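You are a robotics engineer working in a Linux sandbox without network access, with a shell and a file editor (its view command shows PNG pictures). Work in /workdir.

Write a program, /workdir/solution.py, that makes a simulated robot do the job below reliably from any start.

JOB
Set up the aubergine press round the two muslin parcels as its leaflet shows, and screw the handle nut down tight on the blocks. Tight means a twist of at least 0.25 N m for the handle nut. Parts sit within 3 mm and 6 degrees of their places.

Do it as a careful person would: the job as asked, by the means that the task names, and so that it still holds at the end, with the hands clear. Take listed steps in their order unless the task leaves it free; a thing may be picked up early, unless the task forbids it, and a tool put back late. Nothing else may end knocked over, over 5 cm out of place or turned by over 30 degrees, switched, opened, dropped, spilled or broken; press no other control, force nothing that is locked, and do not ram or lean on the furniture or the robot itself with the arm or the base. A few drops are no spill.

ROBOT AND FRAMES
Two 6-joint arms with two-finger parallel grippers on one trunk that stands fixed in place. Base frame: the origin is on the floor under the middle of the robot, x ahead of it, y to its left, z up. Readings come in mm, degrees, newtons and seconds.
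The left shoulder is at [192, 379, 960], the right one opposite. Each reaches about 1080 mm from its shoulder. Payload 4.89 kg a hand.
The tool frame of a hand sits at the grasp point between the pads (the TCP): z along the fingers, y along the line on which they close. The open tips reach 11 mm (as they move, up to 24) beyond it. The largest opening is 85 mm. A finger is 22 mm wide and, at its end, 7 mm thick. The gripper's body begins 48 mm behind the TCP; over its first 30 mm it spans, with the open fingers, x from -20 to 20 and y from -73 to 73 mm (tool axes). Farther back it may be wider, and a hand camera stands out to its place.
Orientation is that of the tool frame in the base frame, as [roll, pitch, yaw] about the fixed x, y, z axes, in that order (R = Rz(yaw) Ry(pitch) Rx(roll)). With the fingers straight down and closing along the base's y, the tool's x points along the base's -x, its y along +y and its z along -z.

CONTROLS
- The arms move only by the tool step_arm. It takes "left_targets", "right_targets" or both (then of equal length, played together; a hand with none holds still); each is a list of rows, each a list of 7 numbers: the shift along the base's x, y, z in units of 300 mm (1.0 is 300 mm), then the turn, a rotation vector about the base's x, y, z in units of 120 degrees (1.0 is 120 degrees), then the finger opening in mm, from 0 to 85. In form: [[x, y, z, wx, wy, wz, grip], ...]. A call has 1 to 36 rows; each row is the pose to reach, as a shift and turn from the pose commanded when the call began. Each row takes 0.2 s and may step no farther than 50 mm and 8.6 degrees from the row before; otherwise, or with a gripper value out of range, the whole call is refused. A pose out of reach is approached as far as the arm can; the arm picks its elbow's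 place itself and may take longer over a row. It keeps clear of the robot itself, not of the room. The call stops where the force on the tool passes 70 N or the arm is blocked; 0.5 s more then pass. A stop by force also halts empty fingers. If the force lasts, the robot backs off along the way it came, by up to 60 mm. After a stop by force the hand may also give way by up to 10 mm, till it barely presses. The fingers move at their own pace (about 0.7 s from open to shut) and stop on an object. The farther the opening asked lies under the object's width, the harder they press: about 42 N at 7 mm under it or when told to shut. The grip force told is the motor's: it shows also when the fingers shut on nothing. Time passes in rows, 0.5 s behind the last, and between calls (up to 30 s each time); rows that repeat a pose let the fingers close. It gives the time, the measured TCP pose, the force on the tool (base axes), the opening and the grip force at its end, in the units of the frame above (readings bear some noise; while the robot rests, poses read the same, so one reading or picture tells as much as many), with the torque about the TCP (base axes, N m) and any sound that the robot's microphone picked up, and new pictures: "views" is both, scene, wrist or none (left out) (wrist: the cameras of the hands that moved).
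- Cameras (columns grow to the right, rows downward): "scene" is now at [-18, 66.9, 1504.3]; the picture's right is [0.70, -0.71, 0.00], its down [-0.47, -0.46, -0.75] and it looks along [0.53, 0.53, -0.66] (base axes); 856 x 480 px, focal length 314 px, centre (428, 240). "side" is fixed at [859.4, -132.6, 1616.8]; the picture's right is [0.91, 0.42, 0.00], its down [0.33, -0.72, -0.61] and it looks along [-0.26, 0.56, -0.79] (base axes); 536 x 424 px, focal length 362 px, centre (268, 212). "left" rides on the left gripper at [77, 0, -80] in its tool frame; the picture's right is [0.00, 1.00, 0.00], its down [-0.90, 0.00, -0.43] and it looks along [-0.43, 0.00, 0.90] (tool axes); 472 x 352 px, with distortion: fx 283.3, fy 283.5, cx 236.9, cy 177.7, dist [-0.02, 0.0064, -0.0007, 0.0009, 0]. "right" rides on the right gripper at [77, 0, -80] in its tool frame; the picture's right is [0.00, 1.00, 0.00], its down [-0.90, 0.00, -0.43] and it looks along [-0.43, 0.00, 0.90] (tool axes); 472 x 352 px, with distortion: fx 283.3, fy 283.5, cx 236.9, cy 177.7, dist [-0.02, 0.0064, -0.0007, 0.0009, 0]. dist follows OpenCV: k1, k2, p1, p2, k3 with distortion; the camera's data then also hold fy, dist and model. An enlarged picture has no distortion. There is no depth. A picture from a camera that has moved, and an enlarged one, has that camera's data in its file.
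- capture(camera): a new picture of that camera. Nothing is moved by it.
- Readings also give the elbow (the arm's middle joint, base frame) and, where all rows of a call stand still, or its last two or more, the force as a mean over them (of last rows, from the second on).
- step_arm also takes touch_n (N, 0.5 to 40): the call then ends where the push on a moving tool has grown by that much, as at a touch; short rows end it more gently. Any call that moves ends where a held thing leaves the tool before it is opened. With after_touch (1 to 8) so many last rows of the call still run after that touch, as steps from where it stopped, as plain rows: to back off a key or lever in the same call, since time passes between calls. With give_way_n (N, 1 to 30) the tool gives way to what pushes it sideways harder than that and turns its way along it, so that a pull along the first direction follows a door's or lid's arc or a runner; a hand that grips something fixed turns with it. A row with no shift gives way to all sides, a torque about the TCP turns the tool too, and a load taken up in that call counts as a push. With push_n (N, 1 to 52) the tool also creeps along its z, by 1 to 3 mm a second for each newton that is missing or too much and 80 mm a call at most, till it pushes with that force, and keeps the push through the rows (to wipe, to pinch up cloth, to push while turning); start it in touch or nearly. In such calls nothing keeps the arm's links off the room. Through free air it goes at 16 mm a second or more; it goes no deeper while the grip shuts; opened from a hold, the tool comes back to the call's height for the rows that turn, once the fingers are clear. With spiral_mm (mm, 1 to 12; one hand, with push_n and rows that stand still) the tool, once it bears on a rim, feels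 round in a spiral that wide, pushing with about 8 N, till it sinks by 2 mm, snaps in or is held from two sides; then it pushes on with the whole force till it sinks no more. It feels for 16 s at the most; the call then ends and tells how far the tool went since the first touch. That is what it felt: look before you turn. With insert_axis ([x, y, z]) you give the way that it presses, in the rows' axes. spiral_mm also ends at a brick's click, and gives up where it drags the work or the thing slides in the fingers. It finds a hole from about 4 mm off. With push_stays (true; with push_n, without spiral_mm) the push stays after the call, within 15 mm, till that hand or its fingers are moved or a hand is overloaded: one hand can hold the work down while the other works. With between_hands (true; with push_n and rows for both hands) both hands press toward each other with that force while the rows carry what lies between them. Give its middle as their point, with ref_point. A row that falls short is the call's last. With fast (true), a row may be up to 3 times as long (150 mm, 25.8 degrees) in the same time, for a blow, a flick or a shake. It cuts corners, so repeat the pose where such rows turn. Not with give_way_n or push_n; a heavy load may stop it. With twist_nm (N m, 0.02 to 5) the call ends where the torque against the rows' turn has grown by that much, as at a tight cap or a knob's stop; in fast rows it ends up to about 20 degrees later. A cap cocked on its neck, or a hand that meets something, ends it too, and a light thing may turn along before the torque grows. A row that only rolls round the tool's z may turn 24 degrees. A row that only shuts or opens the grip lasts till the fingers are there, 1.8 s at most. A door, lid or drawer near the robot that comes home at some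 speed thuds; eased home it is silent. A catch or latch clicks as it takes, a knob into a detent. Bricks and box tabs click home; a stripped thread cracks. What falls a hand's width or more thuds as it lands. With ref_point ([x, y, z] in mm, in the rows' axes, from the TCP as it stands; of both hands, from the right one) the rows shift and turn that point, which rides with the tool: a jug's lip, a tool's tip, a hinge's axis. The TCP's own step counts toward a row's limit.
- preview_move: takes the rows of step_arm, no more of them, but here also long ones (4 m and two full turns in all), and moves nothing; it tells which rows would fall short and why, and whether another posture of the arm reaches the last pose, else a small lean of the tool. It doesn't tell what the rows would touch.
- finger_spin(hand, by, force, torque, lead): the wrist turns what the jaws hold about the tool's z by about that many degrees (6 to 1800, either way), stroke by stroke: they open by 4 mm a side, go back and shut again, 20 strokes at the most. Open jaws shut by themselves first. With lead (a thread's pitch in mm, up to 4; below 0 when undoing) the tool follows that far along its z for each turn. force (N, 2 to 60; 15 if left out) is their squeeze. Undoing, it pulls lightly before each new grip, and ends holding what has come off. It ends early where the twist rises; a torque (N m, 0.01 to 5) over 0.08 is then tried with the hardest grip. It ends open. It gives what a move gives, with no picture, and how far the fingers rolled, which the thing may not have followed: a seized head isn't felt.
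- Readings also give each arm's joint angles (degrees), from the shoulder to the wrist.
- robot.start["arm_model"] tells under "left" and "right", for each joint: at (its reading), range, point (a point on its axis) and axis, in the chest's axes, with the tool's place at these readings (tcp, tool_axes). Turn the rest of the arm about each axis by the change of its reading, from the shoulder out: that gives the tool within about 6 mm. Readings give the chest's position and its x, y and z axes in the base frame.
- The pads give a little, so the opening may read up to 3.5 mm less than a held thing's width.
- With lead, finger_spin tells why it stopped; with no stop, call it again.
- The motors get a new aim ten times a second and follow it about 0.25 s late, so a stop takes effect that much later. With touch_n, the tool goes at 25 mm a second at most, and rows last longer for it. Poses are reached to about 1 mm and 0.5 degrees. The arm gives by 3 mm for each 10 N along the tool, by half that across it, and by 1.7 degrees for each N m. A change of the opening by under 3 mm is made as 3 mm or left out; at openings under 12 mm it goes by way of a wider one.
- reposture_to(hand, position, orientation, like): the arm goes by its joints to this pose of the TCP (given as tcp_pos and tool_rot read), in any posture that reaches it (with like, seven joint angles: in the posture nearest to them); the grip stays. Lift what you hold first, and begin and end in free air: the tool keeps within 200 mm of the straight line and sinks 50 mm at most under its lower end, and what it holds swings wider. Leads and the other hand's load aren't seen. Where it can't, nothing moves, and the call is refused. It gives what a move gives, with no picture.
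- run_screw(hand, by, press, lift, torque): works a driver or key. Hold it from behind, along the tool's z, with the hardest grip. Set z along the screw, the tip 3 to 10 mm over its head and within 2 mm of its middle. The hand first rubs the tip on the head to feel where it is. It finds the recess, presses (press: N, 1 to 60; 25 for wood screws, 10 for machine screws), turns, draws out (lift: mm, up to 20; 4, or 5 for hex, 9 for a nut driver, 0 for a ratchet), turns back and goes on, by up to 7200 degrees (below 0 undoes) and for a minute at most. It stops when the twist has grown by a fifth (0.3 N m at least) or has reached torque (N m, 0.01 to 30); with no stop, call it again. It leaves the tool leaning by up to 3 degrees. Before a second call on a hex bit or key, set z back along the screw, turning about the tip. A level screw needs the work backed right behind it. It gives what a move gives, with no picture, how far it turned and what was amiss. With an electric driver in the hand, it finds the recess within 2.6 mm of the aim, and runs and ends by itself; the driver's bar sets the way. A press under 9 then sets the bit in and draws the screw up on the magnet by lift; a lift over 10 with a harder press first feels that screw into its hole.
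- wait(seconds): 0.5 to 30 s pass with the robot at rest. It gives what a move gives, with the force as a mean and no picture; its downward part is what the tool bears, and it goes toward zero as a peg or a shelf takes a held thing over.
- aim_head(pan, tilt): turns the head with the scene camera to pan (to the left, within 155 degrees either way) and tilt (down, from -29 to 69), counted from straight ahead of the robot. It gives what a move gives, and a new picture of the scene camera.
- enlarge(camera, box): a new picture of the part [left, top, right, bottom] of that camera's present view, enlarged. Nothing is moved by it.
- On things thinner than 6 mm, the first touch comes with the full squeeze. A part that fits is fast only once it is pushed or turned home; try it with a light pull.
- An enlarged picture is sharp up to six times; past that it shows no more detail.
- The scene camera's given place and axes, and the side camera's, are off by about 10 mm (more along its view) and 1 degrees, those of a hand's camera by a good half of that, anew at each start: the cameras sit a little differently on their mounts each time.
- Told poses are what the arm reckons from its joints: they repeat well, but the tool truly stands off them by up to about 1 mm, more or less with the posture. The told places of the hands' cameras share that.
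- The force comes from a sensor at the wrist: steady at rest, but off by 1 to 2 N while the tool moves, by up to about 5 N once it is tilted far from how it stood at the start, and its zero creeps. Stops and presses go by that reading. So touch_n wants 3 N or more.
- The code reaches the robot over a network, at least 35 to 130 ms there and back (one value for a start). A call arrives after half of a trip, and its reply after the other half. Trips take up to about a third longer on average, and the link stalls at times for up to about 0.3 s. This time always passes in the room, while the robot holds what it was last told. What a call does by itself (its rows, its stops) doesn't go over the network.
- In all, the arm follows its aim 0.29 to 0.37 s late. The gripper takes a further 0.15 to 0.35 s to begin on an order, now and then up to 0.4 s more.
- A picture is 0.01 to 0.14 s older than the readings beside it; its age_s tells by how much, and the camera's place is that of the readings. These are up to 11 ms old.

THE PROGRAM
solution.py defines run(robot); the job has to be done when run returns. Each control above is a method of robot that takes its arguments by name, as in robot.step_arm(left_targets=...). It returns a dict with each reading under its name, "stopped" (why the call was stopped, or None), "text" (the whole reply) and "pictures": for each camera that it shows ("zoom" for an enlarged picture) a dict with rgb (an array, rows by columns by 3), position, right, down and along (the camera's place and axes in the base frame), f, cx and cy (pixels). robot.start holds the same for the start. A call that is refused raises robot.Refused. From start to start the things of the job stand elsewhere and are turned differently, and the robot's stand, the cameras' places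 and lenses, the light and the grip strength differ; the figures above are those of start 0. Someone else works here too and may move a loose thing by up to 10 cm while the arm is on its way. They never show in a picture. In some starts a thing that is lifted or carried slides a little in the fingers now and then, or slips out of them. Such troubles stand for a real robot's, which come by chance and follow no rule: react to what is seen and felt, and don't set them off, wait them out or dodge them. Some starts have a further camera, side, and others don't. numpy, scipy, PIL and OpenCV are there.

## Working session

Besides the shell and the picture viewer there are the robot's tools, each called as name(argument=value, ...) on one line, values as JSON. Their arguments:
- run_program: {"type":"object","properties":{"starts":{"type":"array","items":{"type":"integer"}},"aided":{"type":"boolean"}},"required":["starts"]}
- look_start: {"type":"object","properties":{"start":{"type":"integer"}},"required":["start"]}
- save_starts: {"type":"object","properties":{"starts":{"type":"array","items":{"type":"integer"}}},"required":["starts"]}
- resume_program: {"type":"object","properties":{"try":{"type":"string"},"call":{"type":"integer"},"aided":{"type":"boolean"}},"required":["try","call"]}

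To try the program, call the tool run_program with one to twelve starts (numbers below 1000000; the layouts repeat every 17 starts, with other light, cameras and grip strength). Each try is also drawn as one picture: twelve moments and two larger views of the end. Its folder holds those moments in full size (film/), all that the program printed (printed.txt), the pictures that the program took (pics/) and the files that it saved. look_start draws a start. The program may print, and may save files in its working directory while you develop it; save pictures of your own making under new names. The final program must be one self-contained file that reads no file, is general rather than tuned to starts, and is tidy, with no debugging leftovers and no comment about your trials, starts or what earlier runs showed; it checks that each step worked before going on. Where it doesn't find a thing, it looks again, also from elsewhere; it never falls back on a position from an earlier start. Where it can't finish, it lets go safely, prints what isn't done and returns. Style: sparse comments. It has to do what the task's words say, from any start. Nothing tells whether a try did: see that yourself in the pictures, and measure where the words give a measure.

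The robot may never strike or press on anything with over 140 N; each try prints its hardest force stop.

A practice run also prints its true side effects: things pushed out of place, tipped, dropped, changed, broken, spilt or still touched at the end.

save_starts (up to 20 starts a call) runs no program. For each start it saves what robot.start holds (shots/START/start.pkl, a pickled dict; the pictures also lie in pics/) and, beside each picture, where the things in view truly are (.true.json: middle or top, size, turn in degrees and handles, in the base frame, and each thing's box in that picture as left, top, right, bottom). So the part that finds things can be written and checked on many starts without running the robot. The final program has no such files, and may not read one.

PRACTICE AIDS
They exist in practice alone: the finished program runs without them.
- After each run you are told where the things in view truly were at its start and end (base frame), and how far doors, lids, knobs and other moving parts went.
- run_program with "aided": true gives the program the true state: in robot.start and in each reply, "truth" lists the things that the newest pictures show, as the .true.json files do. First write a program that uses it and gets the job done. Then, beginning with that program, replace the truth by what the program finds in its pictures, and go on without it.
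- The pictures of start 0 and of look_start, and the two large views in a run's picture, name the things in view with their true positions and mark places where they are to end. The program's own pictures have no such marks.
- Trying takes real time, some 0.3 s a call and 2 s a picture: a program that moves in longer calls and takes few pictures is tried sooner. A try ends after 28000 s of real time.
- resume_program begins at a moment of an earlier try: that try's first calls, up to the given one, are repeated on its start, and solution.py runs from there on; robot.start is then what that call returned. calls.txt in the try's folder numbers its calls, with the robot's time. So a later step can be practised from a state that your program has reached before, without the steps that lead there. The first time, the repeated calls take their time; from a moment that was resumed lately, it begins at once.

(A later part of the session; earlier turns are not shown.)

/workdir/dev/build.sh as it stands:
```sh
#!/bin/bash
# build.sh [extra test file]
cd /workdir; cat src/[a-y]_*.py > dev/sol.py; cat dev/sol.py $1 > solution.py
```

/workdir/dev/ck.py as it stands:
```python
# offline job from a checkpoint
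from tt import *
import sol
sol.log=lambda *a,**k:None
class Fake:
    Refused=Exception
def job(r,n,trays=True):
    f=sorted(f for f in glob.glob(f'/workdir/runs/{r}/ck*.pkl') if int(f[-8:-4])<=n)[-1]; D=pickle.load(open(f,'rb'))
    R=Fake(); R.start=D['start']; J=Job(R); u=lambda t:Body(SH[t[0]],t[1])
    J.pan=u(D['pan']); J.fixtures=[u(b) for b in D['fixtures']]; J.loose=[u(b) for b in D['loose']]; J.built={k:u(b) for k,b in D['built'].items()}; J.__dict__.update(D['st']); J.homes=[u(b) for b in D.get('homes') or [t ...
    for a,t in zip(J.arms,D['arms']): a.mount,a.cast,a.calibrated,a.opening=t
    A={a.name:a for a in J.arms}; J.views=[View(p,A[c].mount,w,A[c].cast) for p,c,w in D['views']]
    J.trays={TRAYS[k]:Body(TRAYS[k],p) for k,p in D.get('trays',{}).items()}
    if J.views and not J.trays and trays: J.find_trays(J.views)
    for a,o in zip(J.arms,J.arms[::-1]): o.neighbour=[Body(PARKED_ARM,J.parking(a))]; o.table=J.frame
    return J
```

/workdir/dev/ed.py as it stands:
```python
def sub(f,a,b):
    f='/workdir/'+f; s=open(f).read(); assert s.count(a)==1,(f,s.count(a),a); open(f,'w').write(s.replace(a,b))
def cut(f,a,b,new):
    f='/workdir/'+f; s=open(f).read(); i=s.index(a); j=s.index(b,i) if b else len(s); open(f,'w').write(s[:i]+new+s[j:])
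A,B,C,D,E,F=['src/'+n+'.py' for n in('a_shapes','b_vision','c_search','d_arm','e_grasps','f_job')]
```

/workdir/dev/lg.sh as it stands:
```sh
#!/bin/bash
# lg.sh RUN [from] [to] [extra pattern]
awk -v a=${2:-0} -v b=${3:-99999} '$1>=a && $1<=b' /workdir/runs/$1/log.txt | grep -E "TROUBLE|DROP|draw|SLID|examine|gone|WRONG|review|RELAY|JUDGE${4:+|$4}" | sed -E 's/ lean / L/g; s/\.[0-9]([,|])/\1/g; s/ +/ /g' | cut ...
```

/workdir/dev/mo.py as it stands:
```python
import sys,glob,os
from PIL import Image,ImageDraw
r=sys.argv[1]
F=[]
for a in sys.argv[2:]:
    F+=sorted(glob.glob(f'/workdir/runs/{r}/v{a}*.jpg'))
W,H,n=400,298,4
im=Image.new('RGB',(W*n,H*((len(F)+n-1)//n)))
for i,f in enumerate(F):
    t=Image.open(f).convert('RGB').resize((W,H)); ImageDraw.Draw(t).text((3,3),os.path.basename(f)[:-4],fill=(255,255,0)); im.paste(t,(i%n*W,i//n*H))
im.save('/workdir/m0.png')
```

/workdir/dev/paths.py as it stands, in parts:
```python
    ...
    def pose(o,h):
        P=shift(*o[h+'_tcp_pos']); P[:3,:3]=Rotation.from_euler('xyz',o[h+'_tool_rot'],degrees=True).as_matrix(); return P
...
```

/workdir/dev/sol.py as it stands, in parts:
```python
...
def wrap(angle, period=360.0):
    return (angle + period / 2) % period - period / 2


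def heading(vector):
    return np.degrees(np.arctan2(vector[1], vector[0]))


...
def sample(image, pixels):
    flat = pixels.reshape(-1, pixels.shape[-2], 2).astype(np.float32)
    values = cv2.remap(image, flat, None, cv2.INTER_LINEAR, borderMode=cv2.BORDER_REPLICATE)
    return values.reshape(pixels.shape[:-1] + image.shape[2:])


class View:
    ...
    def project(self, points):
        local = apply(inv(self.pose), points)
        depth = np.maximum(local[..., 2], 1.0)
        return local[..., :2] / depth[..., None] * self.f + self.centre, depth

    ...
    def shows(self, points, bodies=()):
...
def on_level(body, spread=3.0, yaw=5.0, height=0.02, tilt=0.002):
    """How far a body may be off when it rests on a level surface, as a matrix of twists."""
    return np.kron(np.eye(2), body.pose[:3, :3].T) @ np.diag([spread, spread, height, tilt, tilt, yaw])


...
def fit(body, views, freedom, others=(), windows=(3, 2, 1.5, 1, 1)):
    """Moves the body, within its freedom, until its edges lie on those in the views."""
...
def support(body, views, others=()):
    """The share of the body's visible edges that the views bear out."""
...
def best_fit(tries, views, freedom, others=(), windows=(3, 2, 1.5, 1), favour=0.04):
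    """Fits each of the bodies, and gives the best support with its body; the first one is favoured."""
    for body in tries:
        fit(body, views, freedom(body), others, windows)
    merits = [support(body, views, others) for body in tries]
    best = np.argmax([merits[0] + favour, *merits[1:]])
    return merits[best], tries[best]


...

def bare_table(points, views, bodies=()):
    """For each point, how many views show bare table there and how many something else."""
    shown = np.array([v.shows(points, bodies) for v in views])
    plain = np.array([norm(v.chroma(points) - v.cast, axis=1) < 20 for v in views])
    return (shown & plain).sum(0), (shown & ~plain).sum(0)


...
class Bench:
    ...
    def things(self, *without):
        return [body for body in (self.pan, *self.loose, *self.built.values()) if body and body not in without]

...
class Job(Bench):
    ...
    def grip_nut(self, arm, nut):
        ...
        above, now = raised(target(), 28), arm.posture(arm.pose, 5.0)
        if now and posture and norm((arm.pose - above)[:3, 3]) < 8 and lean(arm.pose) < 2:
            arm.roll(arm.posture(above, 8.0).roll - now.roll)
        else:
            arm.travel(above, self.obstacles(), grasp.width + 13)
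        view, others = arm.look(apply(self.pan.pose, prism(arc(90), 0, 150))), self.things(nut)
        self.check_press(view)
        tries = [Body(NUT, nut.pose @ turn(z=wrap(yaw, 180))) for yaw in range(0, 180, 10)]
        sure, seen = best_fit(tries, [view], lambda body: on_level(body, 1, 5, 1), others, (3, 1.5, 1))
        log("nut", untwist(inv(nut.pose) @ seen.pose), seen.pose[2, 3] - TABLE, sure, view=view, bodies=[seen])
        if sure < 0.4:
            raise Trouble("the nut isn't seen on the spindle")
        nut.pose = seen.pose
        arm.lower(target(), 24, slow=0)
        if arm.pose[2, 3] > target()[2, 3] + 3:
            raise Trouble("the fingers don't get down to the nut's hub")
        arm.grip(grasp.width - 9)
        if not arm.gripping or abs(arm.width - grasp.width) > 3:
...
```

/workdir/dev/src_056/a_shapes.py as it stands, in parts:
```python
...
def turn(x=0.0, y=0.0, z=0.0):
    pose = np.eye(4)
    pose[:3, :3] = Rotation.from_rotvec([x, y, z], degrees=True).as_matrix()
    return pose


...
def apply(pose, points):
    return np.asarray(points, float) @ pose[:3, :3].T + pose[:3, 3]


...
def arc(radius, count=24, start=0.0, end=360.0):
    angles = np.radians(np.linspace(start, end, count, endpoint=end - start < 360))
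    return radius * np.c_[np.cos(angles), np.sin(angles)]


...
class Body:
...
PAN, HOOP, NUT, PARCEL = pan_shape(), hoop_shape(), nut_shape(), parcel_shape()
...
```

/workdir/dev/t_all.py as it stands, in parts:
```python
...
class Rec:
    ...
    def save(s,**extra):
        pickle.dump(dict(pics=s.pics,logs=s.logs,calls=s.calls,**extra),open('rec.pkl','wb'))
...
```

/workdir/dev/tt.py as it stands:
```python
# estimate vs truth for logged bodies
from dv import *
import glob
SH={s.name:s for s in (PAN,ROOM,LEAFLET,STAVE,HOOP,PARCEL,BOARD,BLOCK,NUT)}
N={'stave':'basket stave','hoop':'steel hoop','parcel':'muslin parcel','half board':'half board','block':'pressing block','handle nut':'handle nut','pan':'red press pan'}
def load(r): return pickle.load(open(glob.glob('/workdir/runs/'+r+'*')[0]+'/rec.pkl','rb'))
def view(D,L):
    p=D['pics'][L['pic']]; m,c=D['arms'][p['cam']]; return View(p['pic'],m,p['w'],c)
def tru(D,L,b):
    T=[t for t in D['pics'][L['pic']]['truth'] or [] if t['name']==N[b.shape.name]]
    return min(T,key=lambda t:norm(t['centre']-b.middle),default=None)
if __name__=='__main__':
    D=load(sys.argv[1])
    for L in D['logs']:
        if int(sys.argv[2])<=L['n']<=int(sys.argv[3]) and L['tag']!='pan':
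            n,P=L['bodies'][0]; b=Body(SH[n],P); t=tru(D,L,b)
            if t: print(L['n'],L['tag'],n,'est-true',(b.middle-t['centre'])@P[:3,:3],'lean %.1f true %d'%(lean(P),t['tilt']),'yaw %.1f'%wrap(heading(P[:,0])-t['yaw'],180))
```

resume_program(try="055_start65", call=613, aided=true)

```text
start 65: the program ran to its end; ended at 2192 s after 325 calls; force stops 0; side effects: none; picture: runs/057_start65/film.png
truly, at the start (base frame, mm): red press pan middle [763.0, -63.0, 813.0], turned -8.0 degrees; basket stave middle [834.0, 302.0, 795.0], turned -88.0 degrees; basket stave middle [989.0, 216.0, 790.0], turned -129.0 degrees; basket stave middle [803.0, 115.0, 795.0], turned 45.0 degrees; basket stave middle [744.0, 102.0, 795.0], turned 151.0 degrees; basket stave middle [989.0, 270.0, 790.0], turned 176.0 degrees; basket stave middle [907.0, 245.0, 795.0], turned -88.0 degrees; basket stave middle [883.0, 105.0, 795.0], turned -71.0 degrees; basket stave middle [938.0, 132.0, 795.0], turned 73.0 degrees; steel hoop middle [725.0, 208.0, 754.0], turned -88.0 degrees; muslin parcel middle [902.0, -282.0, 771.0], turned -87.0 degrees; half board middle [832.0, -285.0, 758.0], turned -87.0 degrees; pressing block middle [667.0, -318.0, 757.0], turned 175.0 degrees; muslin parcel middle [908.0, -408.0, 771.0], turned -75.0 degrees; half board middle [837.0, -401.0, 758.0], turned -87.0 degrees; pressing block middle [731.0, -323.0, 757.0], turned 148.0 degrees
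truly, at the end (base frame, mm): red press pan middle [762.0, -63.0, 813.0], turned -8.0 degrees; basket stave middle [720.0, -86.0, 802.0], turned -53.0 degrees; basket stave middle [796.0, -97.0, 802.0], turned -143.0 degrees; basket stave middle [772.0, -1.0, 802.0], turned -8.0 degrees; basket stave middle [731.0, -11.0, 802.0], turned -143.0 degrees; basket stave middle [756.0, -107.0, 802.0], turned 172.0 degrees; basket stave middle [710.0, -46.0, 802.0], turned 82.0 degrees; basket stave middle [807.0, -21.0, 802.0], turned -53.0 degrees; basket stave middle [818.0, -62.0, 802.0], turned 82.0 degrees; steel hoop middle [764.0, -54.0, 845.0], turned -92.0 degrees; muslin parcel middle [761.0, -80.0, 792.0], turned 175.0 degrees; half board middle [767.0, -26.0, 831.0], turned -7.0 degrees; pressing block middle [781.0, -57.0, 852.0], turned 172.0 degrees; muslin parcel middle [766.0, -28.0, 792.0], turned -9.0 degrees; half board middle [759.0, -79.0, 831.0], turned 171.0 degrees; pressing block middle [746.0, -50.0, 852.0], turned -10.0 degrees
stave x8 1.2/0; hoop x1 0.3/0; parcel x2 1.5/3; half b x2 1.7/1; block x2 1.5/2
tight [] 16 t=2192 ["the block doesn't go into its place", "the block isn't where it was", "the right arm didn't arrive (stopped in row ", "the fingers don't get down to the nut's hub", "the fingers don't get down to the nut's hub"]
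```

```bash
cd /workdir/dev; ./lg.sh 057_start65 0 9999 'seat|placed|other|in press|plan|rescue|board |under|STOP|turn|tight| nut ' | head -120
```

```text
 614 1454s plan 14 block(707,-277,757|-150.0 L0.0) right 10.00 72 85 2.17 direct
 625 1474s seat [-0.04 0.26 4.57] 0.30 height 4.57 0.87
 629 1479s seat [0.14 0.17 4.58] 0.46 height 4.58 0.79
 633 1484s seat [ 0.04 -0.5 4.78] 0.15 height 4.78 0.82
 634 1485s TROUBLE the block doesn't go into its place
 655 1528s board 11 [-0.04 1.42 0.13] 1.26 0.81
 655 1528s board 12 [5.13 0.23 0.29] 3.99 0.83
 655 1528s in press half board(767,-25,830|-6.6 L0.4) 0.64 [-0.03 1.43 0.33] 1.30
 655 1528s in press half board(765,-79,831|176.1 L0.7) 0.61 [5.1 0.22 0.55] 4.01
 655 1528s review 12 4
 658 1540s TROUBLE the block isn't where it was
 675 1570s board 11 [-0.08 1.6 0.4 ] 1.54 0.67
 675 1570s in press half board(765,-79,831|176.0 L0.9) 0.39 [5.27 0.39 0.79] 4.19
 675 1570s review 12 3
 681 1594s examine block(747,-51,851|-1.3 L3.5) 0.82 block(748,-51,851|-2.2 L0.2) 0.94 0.85
 693 1631s plan 12 half board(765,-79,831|176.0 L0.9) right 7.00 12.40 28.40 2.60 direct
 702 1653s STOP stopped in row 9 (right hand): the held thing left the tool; the commanded pose is now the measured one
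 702 1653s TROUBLE the right arm didn't arrive (stopped in row 9 (right hand): the held thing left the tool; the commanded pose is now the measured on
 718 1698s examine half board(825,-189,758|-108.4 L56.0) 0.45 half board(826,-189,759|-108.9 L50.5) 0.83 0.61
 724 1715s board 11 [-0.51 1.73 0.48] 1.87 0.87
 724 1715s in press half board(767,-25,831|-6.5 L0.7) 0.72 [-0.46 1.66 0.72] 1.84
 724 1715s review 12 4
 724 1715s rescue half board(826,-189,759|-108.9 L50.5) -0.64 right 40.34 9.50 24.50 PASS False [678.09 174.79 833.01] 45.00 12 [738.15 252.89 745. ]
 743 1796s hold [-2.58 -0.14 -4.13 -0.1 6.04 0.14] 0.58 12.00 [ 2.6 -6. ] 0.62 0.44 SLID
 746 1804s plan 12 half board(751,229,758|-150.0 L0.0) left 0.00 12.40 28.40 0.85 direct
 757 1826s seat [0.36 0.66 0. ] 0.20 height 0.68 0.82
 760 1830s other 11 [-0.51 1.7 0.72] 2.09 0.91
 760 1830s placed 12 [-0.38 1.52 0.19] 0.28 0.88
 760 1830s plan 13 block(707,-277,757|150.0 L0.0) right 10.00 72 85 2.25 direct
 772 1853s seat [-0.06 0.44 0. ] 0.15 height 0.59 1.00
 775 1856s placed 13 [-1.2 0.49 0. ] 0.09 0.91
 775 1856s plan 14 block(921,-61,752|-150.0 L0.0) right 10.00 72 85 5.42 direct
 787 1889s seat [ 0.57 -0.33 0. ] 0.28 height 0.49 0.93
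 790 1893s other 13 [-0.65 0.33 -0. ] 0.06 0.93
 790 1893s placed 14 [ 0.11 -0.56 -0.03] 0.46 0.95
 790 1893s plan 15 handle nut(714,148,763|0.0 L0.0) right 0.00 29.50 45.50 0.00 direct
 802 1919s seat [ 0.31 -0.62 -0. ] 0.24 height 0.79 0.54
 805 1923s placed 15 [-0.34 -0.28 0. ] 0.50 0.66
 807 1925s nut [-0.02 0.47 -0.1 -0. 0. 59.55] 134.50 0.69
 808 1933s TROUBLE the fingers don't get down to the nut's hub
 816 1948s nut [-0.08 0.01 -0.52 0. -0. 0.14] 133.98 0.57
 817 1951s TROUBLE the fingers don't get down to the nut's hub
 825 1966s nut [ -0.43 -0.86 0.07 -0.02 0.02 -63.11] 134.05 0.66
 829 1980s turn 133.65 [-0.1 -0.3 4.6] [-0.03 0.16 0.04] -0.01 None
 833 1986s nut [-0.22 -0.2 0.49 0.01 -0. -0.9 ] 134.15 0.73
 836 1994s turn 133.24 [-3.1 -3. 4.1] [-0.09 0.24 0.03] 0.00 None
 840 2000s nut [-0.24 -0.74 0.39 -0. -0. 0.01] 133.64 0.78
 843 2008s turn 132.74 [-2.2 -2.5 2.5] [-0.01 0.25 0.03] -0.02 None
 847 2014s nut [-0.51 -0.58 0.28 -0. 0.01 0.39] 133.01 0.74
 850 2022s turn 132.21 [-2.2 -3. 4.7] [0.01 0.16 0.03] -0.04 None
 854 2028s nut [-0.22 -0.32 -0.22 0. 0. -0.17] 131.99 0.74
 857 2037s turn 131.18 [ 0.6 -4.9 3.1] [-0.19 0.22 0.04] -0.01 None
 861 2043s nut [-0.12 -0.94 0.12 0. -0. -0.1 ] 131.29 0.68
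 864 2051s turn 130.40 [-0.1 -1.8 3.6] [-0.13 0.43 0.04] -0.01 None
 868 2057s nut [-0.39 -0.19 -0.35 0. -0.01 0.32] 130.05 0.75
 871 2065s turn 129.34 [ 1.6 -2.5 2.6] [-0.07 0.12 0.02] -0.03 None
 875 2071s nut [-0.56 -0.65 0.05 0.01 -0.01 -0.26] 129.39 0.63
 878 2080s turn 128.68 [-4.8 -4.9 5.1] [-0.2 0.2 0.04] -0.02 None
 882 2086s nut [-0.14 -0.88 -0.09 -0. 0.01 -0.4 ] 128.60 0.74
 885 2094s turn 127.80 [-3.3 -2.6 4.6] [-0.04 0.17 0.03] 0.01 None
 889 2100s nut [-0.3 -0.25 0.11 -0.01 0.02 0.55] 127.90 0.63
 892 2108s turn 127.20 [-2.9 -2.4 2.1] [-0.06 -0.16 0.05] -0.01 None
 896 2115s nut [-0.24 -0.55 -0.44 -0. 0. -0.15] 126.77 0.70
 899 2123s turn 125.87 [-4.7 -4.9 5.4] [-0.17 0.03 0.03] 0.00 None
 903 2129s nut [-0.7 -0.28 0.12 -0.01 0.01 0.44] 126.00 0.63
 906 2137s turn 124.88 [-1.9 -2.1 1.9] [-0.08 -0.08 0.03] -0.03 None
 910 2143s nut [ 0.01 -0.96 0.03 -0. 0.02 -0.64] 124.94 0.70
 913 2150s STOP stopped in row 8 (right hand): the torque grew by the amount asked; the commanded pose is now the measured one
 928 2176s tight [0. 0.08 0.07 0.15 0.26 0.42 0.42 0.2 0.29 0.36 0.23 0.28 0.25 0.28 0.47] 0.46 30.00 None
 928 2176s turn 124.45 [ 0.3 0.9 -1.3] [-0.18 0.62 0.44] -0.03 None
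 931 2180s under nut 13 [-1.28 1.14 0.05] 0.83 0.90
 931 2180s under nut 14 [-0.29 -0.38 -0.03] 1.07 0.73
 933 2182s JUDGE stave x8 1.2/0; hoop x1 0.3/0; parcel x2 1.5/3; half b x2 1.7/1; block x2 1.5/2
```

```bash
cd /workdir/dev; ls ../runs/057_start65/ | grep -E "v08[0-3]"; python3 mo.py 057_start65 0805_pl 0807_nu 0816_nu 0825_nu; grep -h " nut \[" ../runs/044*/log.txt ../runs/051*/log.txt | awk -F'[][]' '{n=split($2,a," "); if (a[6]>5||a[6]<-5) print}' | head -20; grep -h " nut \[" ../runs/044*/log.txt ../runs/051*/log.txt | wc -l
```

```text
v0800_hold.jpg
v0800_pan.jpg
v0802_pan.jpg
v0802_seat.jpg
v0805_pan.jpg
v0805_placed.jpg
v0807_nut.jpg
v0807_pan.jpg
v0816_nut.jpg
v0816_pan.jpg
v0825_nut.jpg
v0825_pan.jpg
v0833_nut.jpg
v0833_pan.jpg
 395  831s nut [ 0.55  0.19  0.28  0.   -0.03 38.09] 124.33 0.70
 408  854s nut [ 0.17 -0.24  0.24 -0.02 -0.03 17.75] 124.26 0.65
 507 1138s nut [-0.06  0.22 -0.12  0.03  0.   38.34] 124.41 0.63
 388  807s nut [-0.31 -0.28 -0.35  0.03 -0.02 38.19] 124.38 0.69
 581 1387s nut [-0.01  0.26  0.32 -0.    0.02 39.43] 124.08 0.64
 692 1568s nut [-0.31 -0.3   0.19 -0.   -0.   20.02] 124.75 0.65
219
```

View /workdir/m0.png

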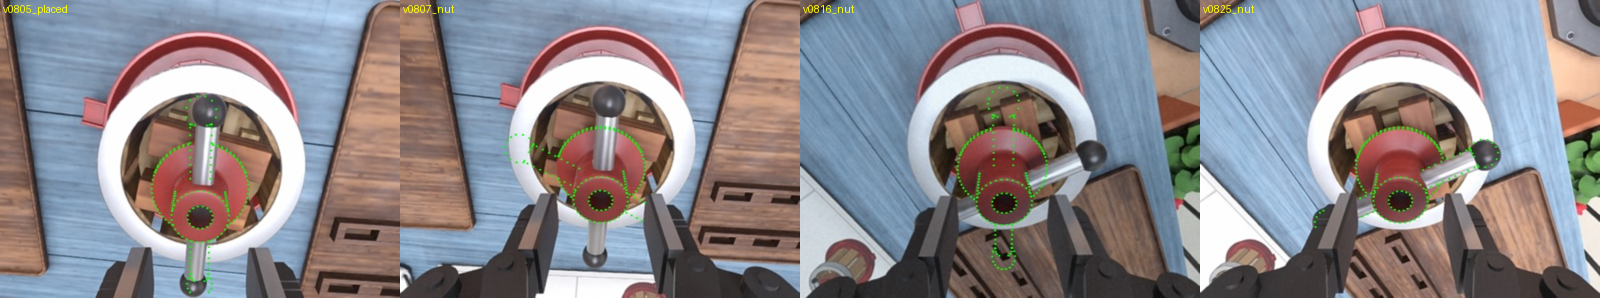

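```bash
cd /workdir/dev; grep -n "^NUT" -B1 -A6 ../src/a_shapes.py; grep -n "def is_red" -A8 ../src/c_search.py; cat > kn.py <<'E'
from ck import *
import os
KN=np.array([(s*48+x,y,26) for s in (-1,1) for x,y in [(0,0),*arc(3,4)]])
def tones(b,v):
    p=apply(b.pose,KN); p=p[v.shows(p)]
    return sample(v.tone,v.project(p)[0][None])[0].max(-1) if len(p) else np.zeros(0)
for d in sorted(glob.glob('/workdir/runs/044_*')+glob.glob('/workdir/runs/05[17]*')):
    r=os.path.basename(d); D=load(r); o=[]; wrong=[]
    for L in D['logs']:
        if L['tag']=='nut':
            v=view(D,L); b=Body(NUT,L['bodies'][0][1]); t=tones(b,v)
            o.append('%d'%np.mean(t) if len(t) else '-')
            w=[tones(Body(NUT,b.pose@turn(z=y)),v) for y in range(20,161,10)]
            wrong.append('%d'%min(np.mean(x) for x in w if len(x)))
    print(r,' '.join(o),'|',' '.join(wrong))
E
timeout 500 python3 kn.py
```

```text
183:def is_red(view, points):
184-    hue, saturation, _ = colours(view, points)
185-    return (abs(hue + 5) < 15) & (saturation > 0.22)
186-
187-
188-def spot_pan(view, centre, half):
189-    """The middle of the best red disc of the pan's size, or None."""
190-    step = max(1.5, half / 250)
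191-    grid = ground(centre, half, step, TABLE + PLATFORM)
044_start58 46 50 49 51 50 49 47 47 48 51 52 49 | 48 47 49 52 53 47 47 46 48 49 47 46
044_start59 48 47 48 46 49 48 47 49 48 48 47 46 45 | 46 52 54 50 52 51 50 50 49 52 49 49 48
044_start60 57 57 61 58 54 57 53 60 51 61 51 64 52 | 58 58 61 57 55 57 57 56 55 55 54 55 56
044_start61 56 57 57 55 62 53 58 56 55 57 56 56 | 57 59 58 57 61 55 59 57 59 55 57 54
044_start62 62 60 60 69 57 68 59 71 58 70 58 70 59 | 65 61 61 66 61 61 63 64 62 64 61 64 62
044_start63 54 54 56 56 53 61 52 60 52 57 56 55 52 53 | 46 49 50 47 49 45 46 47 46 47 48 48 40 44
044_start64 52 58 55 54 54 55 53 52 54 54 55 53 | 50 50 47 50 52 47 48 43 51 45 43 43
044_start65 54 58 61 56 55 55 55 56 54 54 55 55 59 | 55 51 46 50 50 51 44 52 45 47 47 44 51
044_start66 58 67 67 66 60 62 63 65 57 68 62 69 60 | 52 54 60 57 54 59 51 59 51 55 57 52 52
044_start67 55 53 56 52 60 55 59 54 64 52 62 55 56 | 49 49 46 49 48 48 44 45 47 44 48 47 41
044_start68 58 60 57 57 61 61 59 60 62 56 61 64 62 | 43 43 51 48 52 50 50 46 51 51 49 52 49
044_start69 56 62 56 59 57 58 58 56 58 58 56 55 52 | 56 60 51 56 56 54 53 52 56 52 51 52 43
051_start51  | 
051_start52 51 53 52 53 52 54 53 53 49 53 53 57 50 | 54 55 55 57 54 55 56 57 53 52 51 52 44
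051_start55 55 59 57 59 55 61 59 60 58 59 58 60 59 | 39 47 48 42 44 42 46 40 44 42 42 46 44
051_start56 57 58 54 64 57 63 56 63 57 67 54 61 57 | 61 46 46 47 49 45 48 46 50 48 44 46 46
051_start59  | 
051_start61 57 57 58 53 55 57 58 56 54 60 57 58 55 | 51 53 53 51 53 52 52 52 50 49 52 50 49
051_start62  | 
051_start65 55 53 55 57 53 58 54 52 53 51 56 51 62 | 51 53 52 54 49 49 52 47 53 45 51 48 48
057_start65 96 52 57 65 67 66 64 66 64 67 62 68 61 71 64 | 61 45 64 56 59 55 56 59 55 55 55 58 54 56 55
```

```bash
cd /workdir/dev; grep -n "handle nut" -B1 -A4 ../src/a_shapes.py; grep -n "def colours" -A8 ../src/c_search.py; cat > kn.py <<'E'
from ck import *
import os
KN=np.array([(s*48+x,y,26) for s in (-1,1) for x,y in [(0,0),*arc(3,4)]])
BR=np.array([(s*x,y,27) for s in (-1,1) for x in range(19,38,3) for y in (-2,0,2)])
def tones(b,v,P):
    p=apply(b.pose,P); p=p[v.shows(p,[Body(HUB,b.pose)] if 0 else [])]
    return sample(v.tone,v.project(p)[0][None])[0] if len(p) else np.zeros((0,3))
def score(b,v):
    k,r=tones(b,v,KN),tones(b,v,BR)
    if not len(k) or not len(r): return -99
    return r.min(1).mean()-k.max(1).mean()
for d in sorted(glob.glob('/workdir/runs/044_*')+glob.glob('/workdir/runs/05[17]*')):
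    r=os.path.basename(d); D=load(r); o=[]
    for L in D['logs']:
        if L['tag']=='nut':
            v=view(D,L); b=Body(NUT,L['bodies'][0][1])
            Y=np.arange(-90,90,5); s=np.array([score(Body(NUT,b.pose@turn(z=y)),v) for y in Y])
            far=abs(Y-Y[s.argmax()])>20
            o.append('%d(%d)'%(Y[s.argmax()],s.max()-s[far].max()))
    print(r[-2:],' '.join(o))
E
timeout 500 python3 kn.py
```

```text
1:"""Sets up the aubergine press in the leaflet's order and tightens its handle nut.
2-
3-Lengths are in mm, angles in degrees, poses are 4x4 matrices in the base frame.
4-"""
5-from collections import Counter, namedtuple
--
252-    hub = prism(arc(14, 32), 0, 36.5)
253:    return Shape("handle nut", [hub, flange, bar, ball + (48, 0, 26), ball + (-48, 0, 26)],
254-                 marks=[circle(6.1, 36.5)], period=180, tint=(78, -14))
255-
256-
257-def parcel_shape():
174:def colours(view, points):
175-    """Hue, saturation and value at the points' places in the view; all zero outside it."""
176-    pixels, _ = view.project(points)
177-    hsv = cv2.cvtColor(sample(view.rgb, pixels).reshape(-1, 1, 3) / 255, cv2.COLOR_RGB2HSV)
178-    inside = ((pixels >= 0) & (pixels <= view.size - 1)).all(-1)
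179-    hue, saturation, value = np.moveaxis(hsv.reshape(points.shape) * inside[..., None], -1, 0)
180-    return wrap(hue), saturation, value
181-
182-
58 5(16) 5(16) 5(15) 5(14) 5(14) -5(10) -5(10) -5(10) -5(11) -5(11) 5(7) 5(11)
59 -5(8) 0(14) -5(14) 0(13) -5(12) 5(13) 5(13) 0(12) 5(12) 0(15) 5(14) 0(15) -5(14)
60 5(17) 5(15) 5(16) 5(14) 5(15) -5(13) 5(18) 5(10) 5(16) 5(8) 5(16) 5(7) 5(18)
61 -5(20) -5(16) 5(14) -5(16) -5(11) -5(13) -5(14) -5(10) -5(13) -5(12) -5(9) 5(14)
62 5(24) -5(23) -5(20) -5(19) 0(25) -5(15) 0(26) -5(14) 0(22) 5(12) 0(22) -5(12) -5(21)
63 5(7) 5(6) -5(9) 5(5) 5(11) 5(0) 5(8) 5(0) 5(6) 5(2) 5(2) -45(2) -5(14) -5(4)
64 5(14) 5(11) 5(9) 5(14) 5(16) 5(9) 5(10) 5(6) 5(14) 5(7) 5(3) 5(4)
65 -5(17) 5(15) 5(7) 5(15) 5(15) 5(15) 5(9) 5(16) 5(11) 5(11) 5(11) 5(9) 5(12)
66 -5(7) 5(8) 5(15) 5(14) 5(13) 5(17) 5(6) 5(17) 5(12) 5(8) 0(17) 5(6) -5(16)
67 -5(8) -5(10) -5(8) 5(9) -5(3) -5(7) -40(1) 5(4) -5(1) -5(8) -5(1) -5(7) -5(5)
68 5(6) -5(5) -5(12) 0(10) -5(9) -5(7) -5(6) -5(4) 5(4) -5(9) 5(2) -5(3) -5(6)
69 -5(16) -5(15) -5(13) -5(13) -5(14) -5(10) 5(13) -5(11) -5(14) -5(10) 5(10) -5(12) 0(10)
51 
52 -5(17) 5(18) 5(16) 5(18) 5(15) 5(16) 5(17) 5(15) 5(16) 5(9) 5(13) 5(9) 0(12)
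55 -40(6) 5(3) 5(8) 5(4) 5(6) 5(4) 5(6) -40(0) 5(1) -40(0) 5(0) 5(2) -40(0)
56 -5(11) 5(4) 5(5) -40(1) 5(6) -40(2) 5(7) -40(1) 5(7) -40(2) 5(3) 5(1) 5(4)
59 
61 5(20) 5(21) 5(21) 5(20) 5(21) 5(18) 5(17) 5(14) 5(17) 5(11) 5(17) 5(11) 5(14)
62 
65 -5(9) -5(12) -5(9) -5(10) 0(9) -5(3) 0(10) 0(7) 0(13) 0(7) 0(9) 0(12) 15(11)
65 -60(14) -60(25) 0(23) 5(11) 5(15) 5(14) 5(17) 5(15) 5(13) 5(10) 5(14) 5(11) 5(14) 5(5) 5(11)
```

```bash
cd /workdir/dev; cat > kn.py <<'E'
from ck import *
import os, multiprocessing as mp
KN=np.array([(s*48+x,y,26) for s in (-1,1) for x,y in [(0,0),*arc(3,4)]])
BR=np.array([(s*x,y,27) for s in (-1,1) for x in range(19,38,3) for y in (-2,0,2)])
def tones(b,v,P):
    p=apply(b.pose,P); p=p[v.shows(p)]
    return sample(v.tone,v.project(p)[0][None])[0] if len(p) else np.zeros((0,3))
def score(b,v):
    k,r=tones(b,v,KN),tones(b,v,BR)
    if not len(k) or not len(r): return -20
    return r.min(1).mean()-k.max(1).mean()
def go(d):
    r=os.path.basename(d); D=load(r); o=[]
    for L in D['logs']:
        if L['tag']=='nut':
            J=job(r,L['n'],False); others=[b for b in J.things() if b.shape is not NUT]
            v=view(D,L); b=Body(NUT,L['bodies'][0][1])
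            if r.startswith('057') and L['n']<820: b.pose=b.pose@turn(z=-60)
            T=[Body(NUT,b.pose@turn(z=wrap(y+3,180))) for y in range(0,180,10)]
            for t in T: fit(t,[v],on_level(t,1,5,1),others,(3,1.5,1))
            o.append([(wrap(heading((inv(b.pose)@t.pose)[:,0]),180),support(t,[v],others),score(t,v)) for t in T])
    return o
with mp.Pool(4) as p: O=np.array(sum(p.map(go,sorted(glob.glob('/workdir/runs/044_*')+glob.glob('/workdir/runs/05[17]*'))),[]))
np.save('kn.npy',O)
for w in (0,.003,.006,.01,.02):
    s=O[...,1]+w*O[...,2]; good=abs(O[...,0])<7
    m=np.where(good,s,-9).max(1)-np.where(abs(O[...,0])>14,s,-9).max(1)
    print(w,np.sort(m)[:10].round(3),np.median(m).round(3), np.sort(abs(O[np.arange(len(O)),s.argmax(1),0]))[-8:].round(1))
E
nproc; timeout 550 python3 kn.py
```

```text
2
0 [-0.07 -0.05 -0.04 -0.03 -0.02 -0.01 -0.01 -0.01 -0.01 -0.  ] 0.061 [15.6 16.5 16.6 16.8 27.8 58.2 62.4 66.9]
0.003 [-0.14 -0.01 -0.    0.02  0.03  0.03  0.03  0.03  0.04  0.04] 0.12 [ 4.5  5.   7.2  7.3  7.5  7.5  7.7 15.6]
0.006 [-0.21  0.01  0.01  0.02  0.03  0.03  0.03  0.04  0.04  0.05] 0.164 [ 7.3  7.3  7.3  7.3  7.3  7.5  7.5 15.6]
0.01 [-0.3   0.01  0.01  0.02  0.02  0.03  0.03  0.04  0.04  0.05] 0.218 [ 7.3  7.3  7.3  7.3  7.3  7.5  7.5 15.6]
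0.02 [-0.53 -0.06 -0.03 -0.    0.01  0.02  0.02  0.02  0.03  0.03] 0.346 [ 7.2  7.3  7.3  7.3  7.3  7.3  7.5 15.6]
```

```bash
cd /workdir/dev; python3 - <<'E'
from ed import *
sub(C,'''def bare_table(points''','''def bar_shine(nut, view):
    """How much lighter than its black knobs a nut's steel bar shows."""
    def tones(points):
        points = apply(nut.pose, points)
        return sample(view.tone, view.project(points)[0][None])[0][view.shows(points)]

    bar = tones([(side * x, y, 27) for side in (-1, 1) for x in range(19, 38, 3) for y in (-2, 0, 2)])
    knobs = tones([(side * 48 + x, y, 26) for side in (-1, 1) for x, y in [(0, 0), *arc(3, 4)]])
    return bar.min(1).mean() - knobs.max(1).mean() if len(bar) and len(knobs) else -20


def bare_table(points''')
sub(F,'''        sure, seen = best_fit(tries, [view], lambda body: on_level(body, 1, 5, 1), others, (3, 1.5, 1))
''','''        for body in tries:
            fit(body, [view], on_level(body, 1, 5, 1), others, (3, 1.5, 1))
        seen = max(tries, key=lambda b: support(b, [view], others) + bar_shine(b, view) / 160 + 0.04 * (b is tries[0]))
        sure = support(seen, [view], others)
''')
E
./build.sh dev/rec.py; cat > kn2.py <<'E'
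from ck import *
D=load('057_start65')
for L in [L for L in D['logs'] if L['tag']=='nut'][:4]:
    v=view(D,L); b=Body(NUT,L['bodies'][0][1]); print([round(sol.bar_shine(Body(NUT,b.pose@turn(z=y)),v)) for y in range(0,180,30)])
E
python3 kn2.py; grep -h "under nut" ../runs/057*/log.txt; cat final.py | head -40
```

```text
[-39, -16, -40, -8, 15, -9]
[1, -8, -42, -16, 27, -6]
[26, -8, -5, -5, -43, -17]
[9, -11, -40, -15, -41, 2]
 931 2180s under nut 13 [-1.28  1.14  0.05] 0.83 0.90
 931 2180s under nut 14 [-0.29 -0.38 -0.03] 1.07 0.73
import re,glob,ast,sys
s=''.join(open(f).read() for f in sorted(glob.glob('/workdir/src/[a-y]_*.py')))
L=[l for l in s.split('\n') if not re.match(r'\s*(log|checkpoint)\(',l) and not l.endswith('#dev')]
s='\n'.join(L); open('/workdir/solution.py','w').write(s); open('/workdir/dev/final_sol.py','w').write(s)
T=ast.parse(s)
names=[n.id for n in ast.walk(T) if isinstance(n,ast.Name) and isinstance(n.ctx,ast.Load)]+[n.attr for n in ast.walk(T) if isinstance(n,ast.Attribute) and isinstance(n.ctx,ast.Load)]
for n in ast.walk(T):
    if isinstance(n,(ast.FunctionDef,ast.ClassDef)) and n.name not in names and n.name not in('run','__init__'): print('unused def',n.name)
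    if isinstance(n,(ast.Import,ast.ImportFrom)):
        for a in n.names:
            if (a.asname or a.name) not in names: print('unused import',a.name)
    if isinstance(n,ast.Attribute) and isinstance(n.ctx,ast.Store) and n.attr not in names: print('unused attr',n.attr)
    if isinstance(n,ast.FunctionDef):
        ld={m.id for m in ast.walk(n) if isinstance(m,ast.Name) and isinstance(m.ctx,ast.Load)}
        for m in ast.walk(n):
            if isinstance(m,ast.Name) and isinstance(m.ctx,ast.Store) and m.id not in ld and m.id!='_': print('unused local',n.name,m.id)
        for a in n.args.args:
            if a.arg not in ld and a.arg!='self': print('unused arg',n.name,a.arg)
for n in T.body:
    if isinstance(n,ast.Assign):
        for m in ast.walk(n):
            if isinstance(m,ast.Name) and isinstance(m.ctx,ast.Store) and m.id not in names: print('unused global',m.id)
print(len(L),'lines; longest',max(map(len,L)),'; over 130:',sum(len(l)>130 for l in L), 'log' in names)
```

```bash
cd /workdir/dev; python3 final.py; cp -r ../src src_058; cp final_sol.py final_058.py; python3 -c "import sys; sys.path.insert(0,'/workdir'); import solution"; grep -n "open(\|pickle\|#" ../solution.py | head -20
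```

```text
2456 lines; longest 119 ; over 130: 0 True
39:# ---------------------------------------------------------------- poses
88:# ---------------------------------------------------------------- shapes
222:# Heights over the pan's foot, and the radii of the slots and of the blocks' seats.
283:# What bounds the table, in a frame over its middle line, FRONT behind its front edge.
313:# ---------------------------------------------------------------- pictures
516:# ---------------------------------------------------------------- finding things
825:# ---------------------------------------------------------------- arms
1055:# ---------------------------------------------------------------- parts and grasps
1173:# The tool in a parcel's frame, with the side of its shut fingertips low on the round wall.
1440:# ---------------------------------------------------------------- the bench
1508:                # Till the leaflet is measured, the arms keep out of all the room that it might take.
1846:# ---------------------------------------------------------------- the job
1848:# The fingers may slip round the hub before the first aim is reached; all lie well over the 0.25 N m asked.
```

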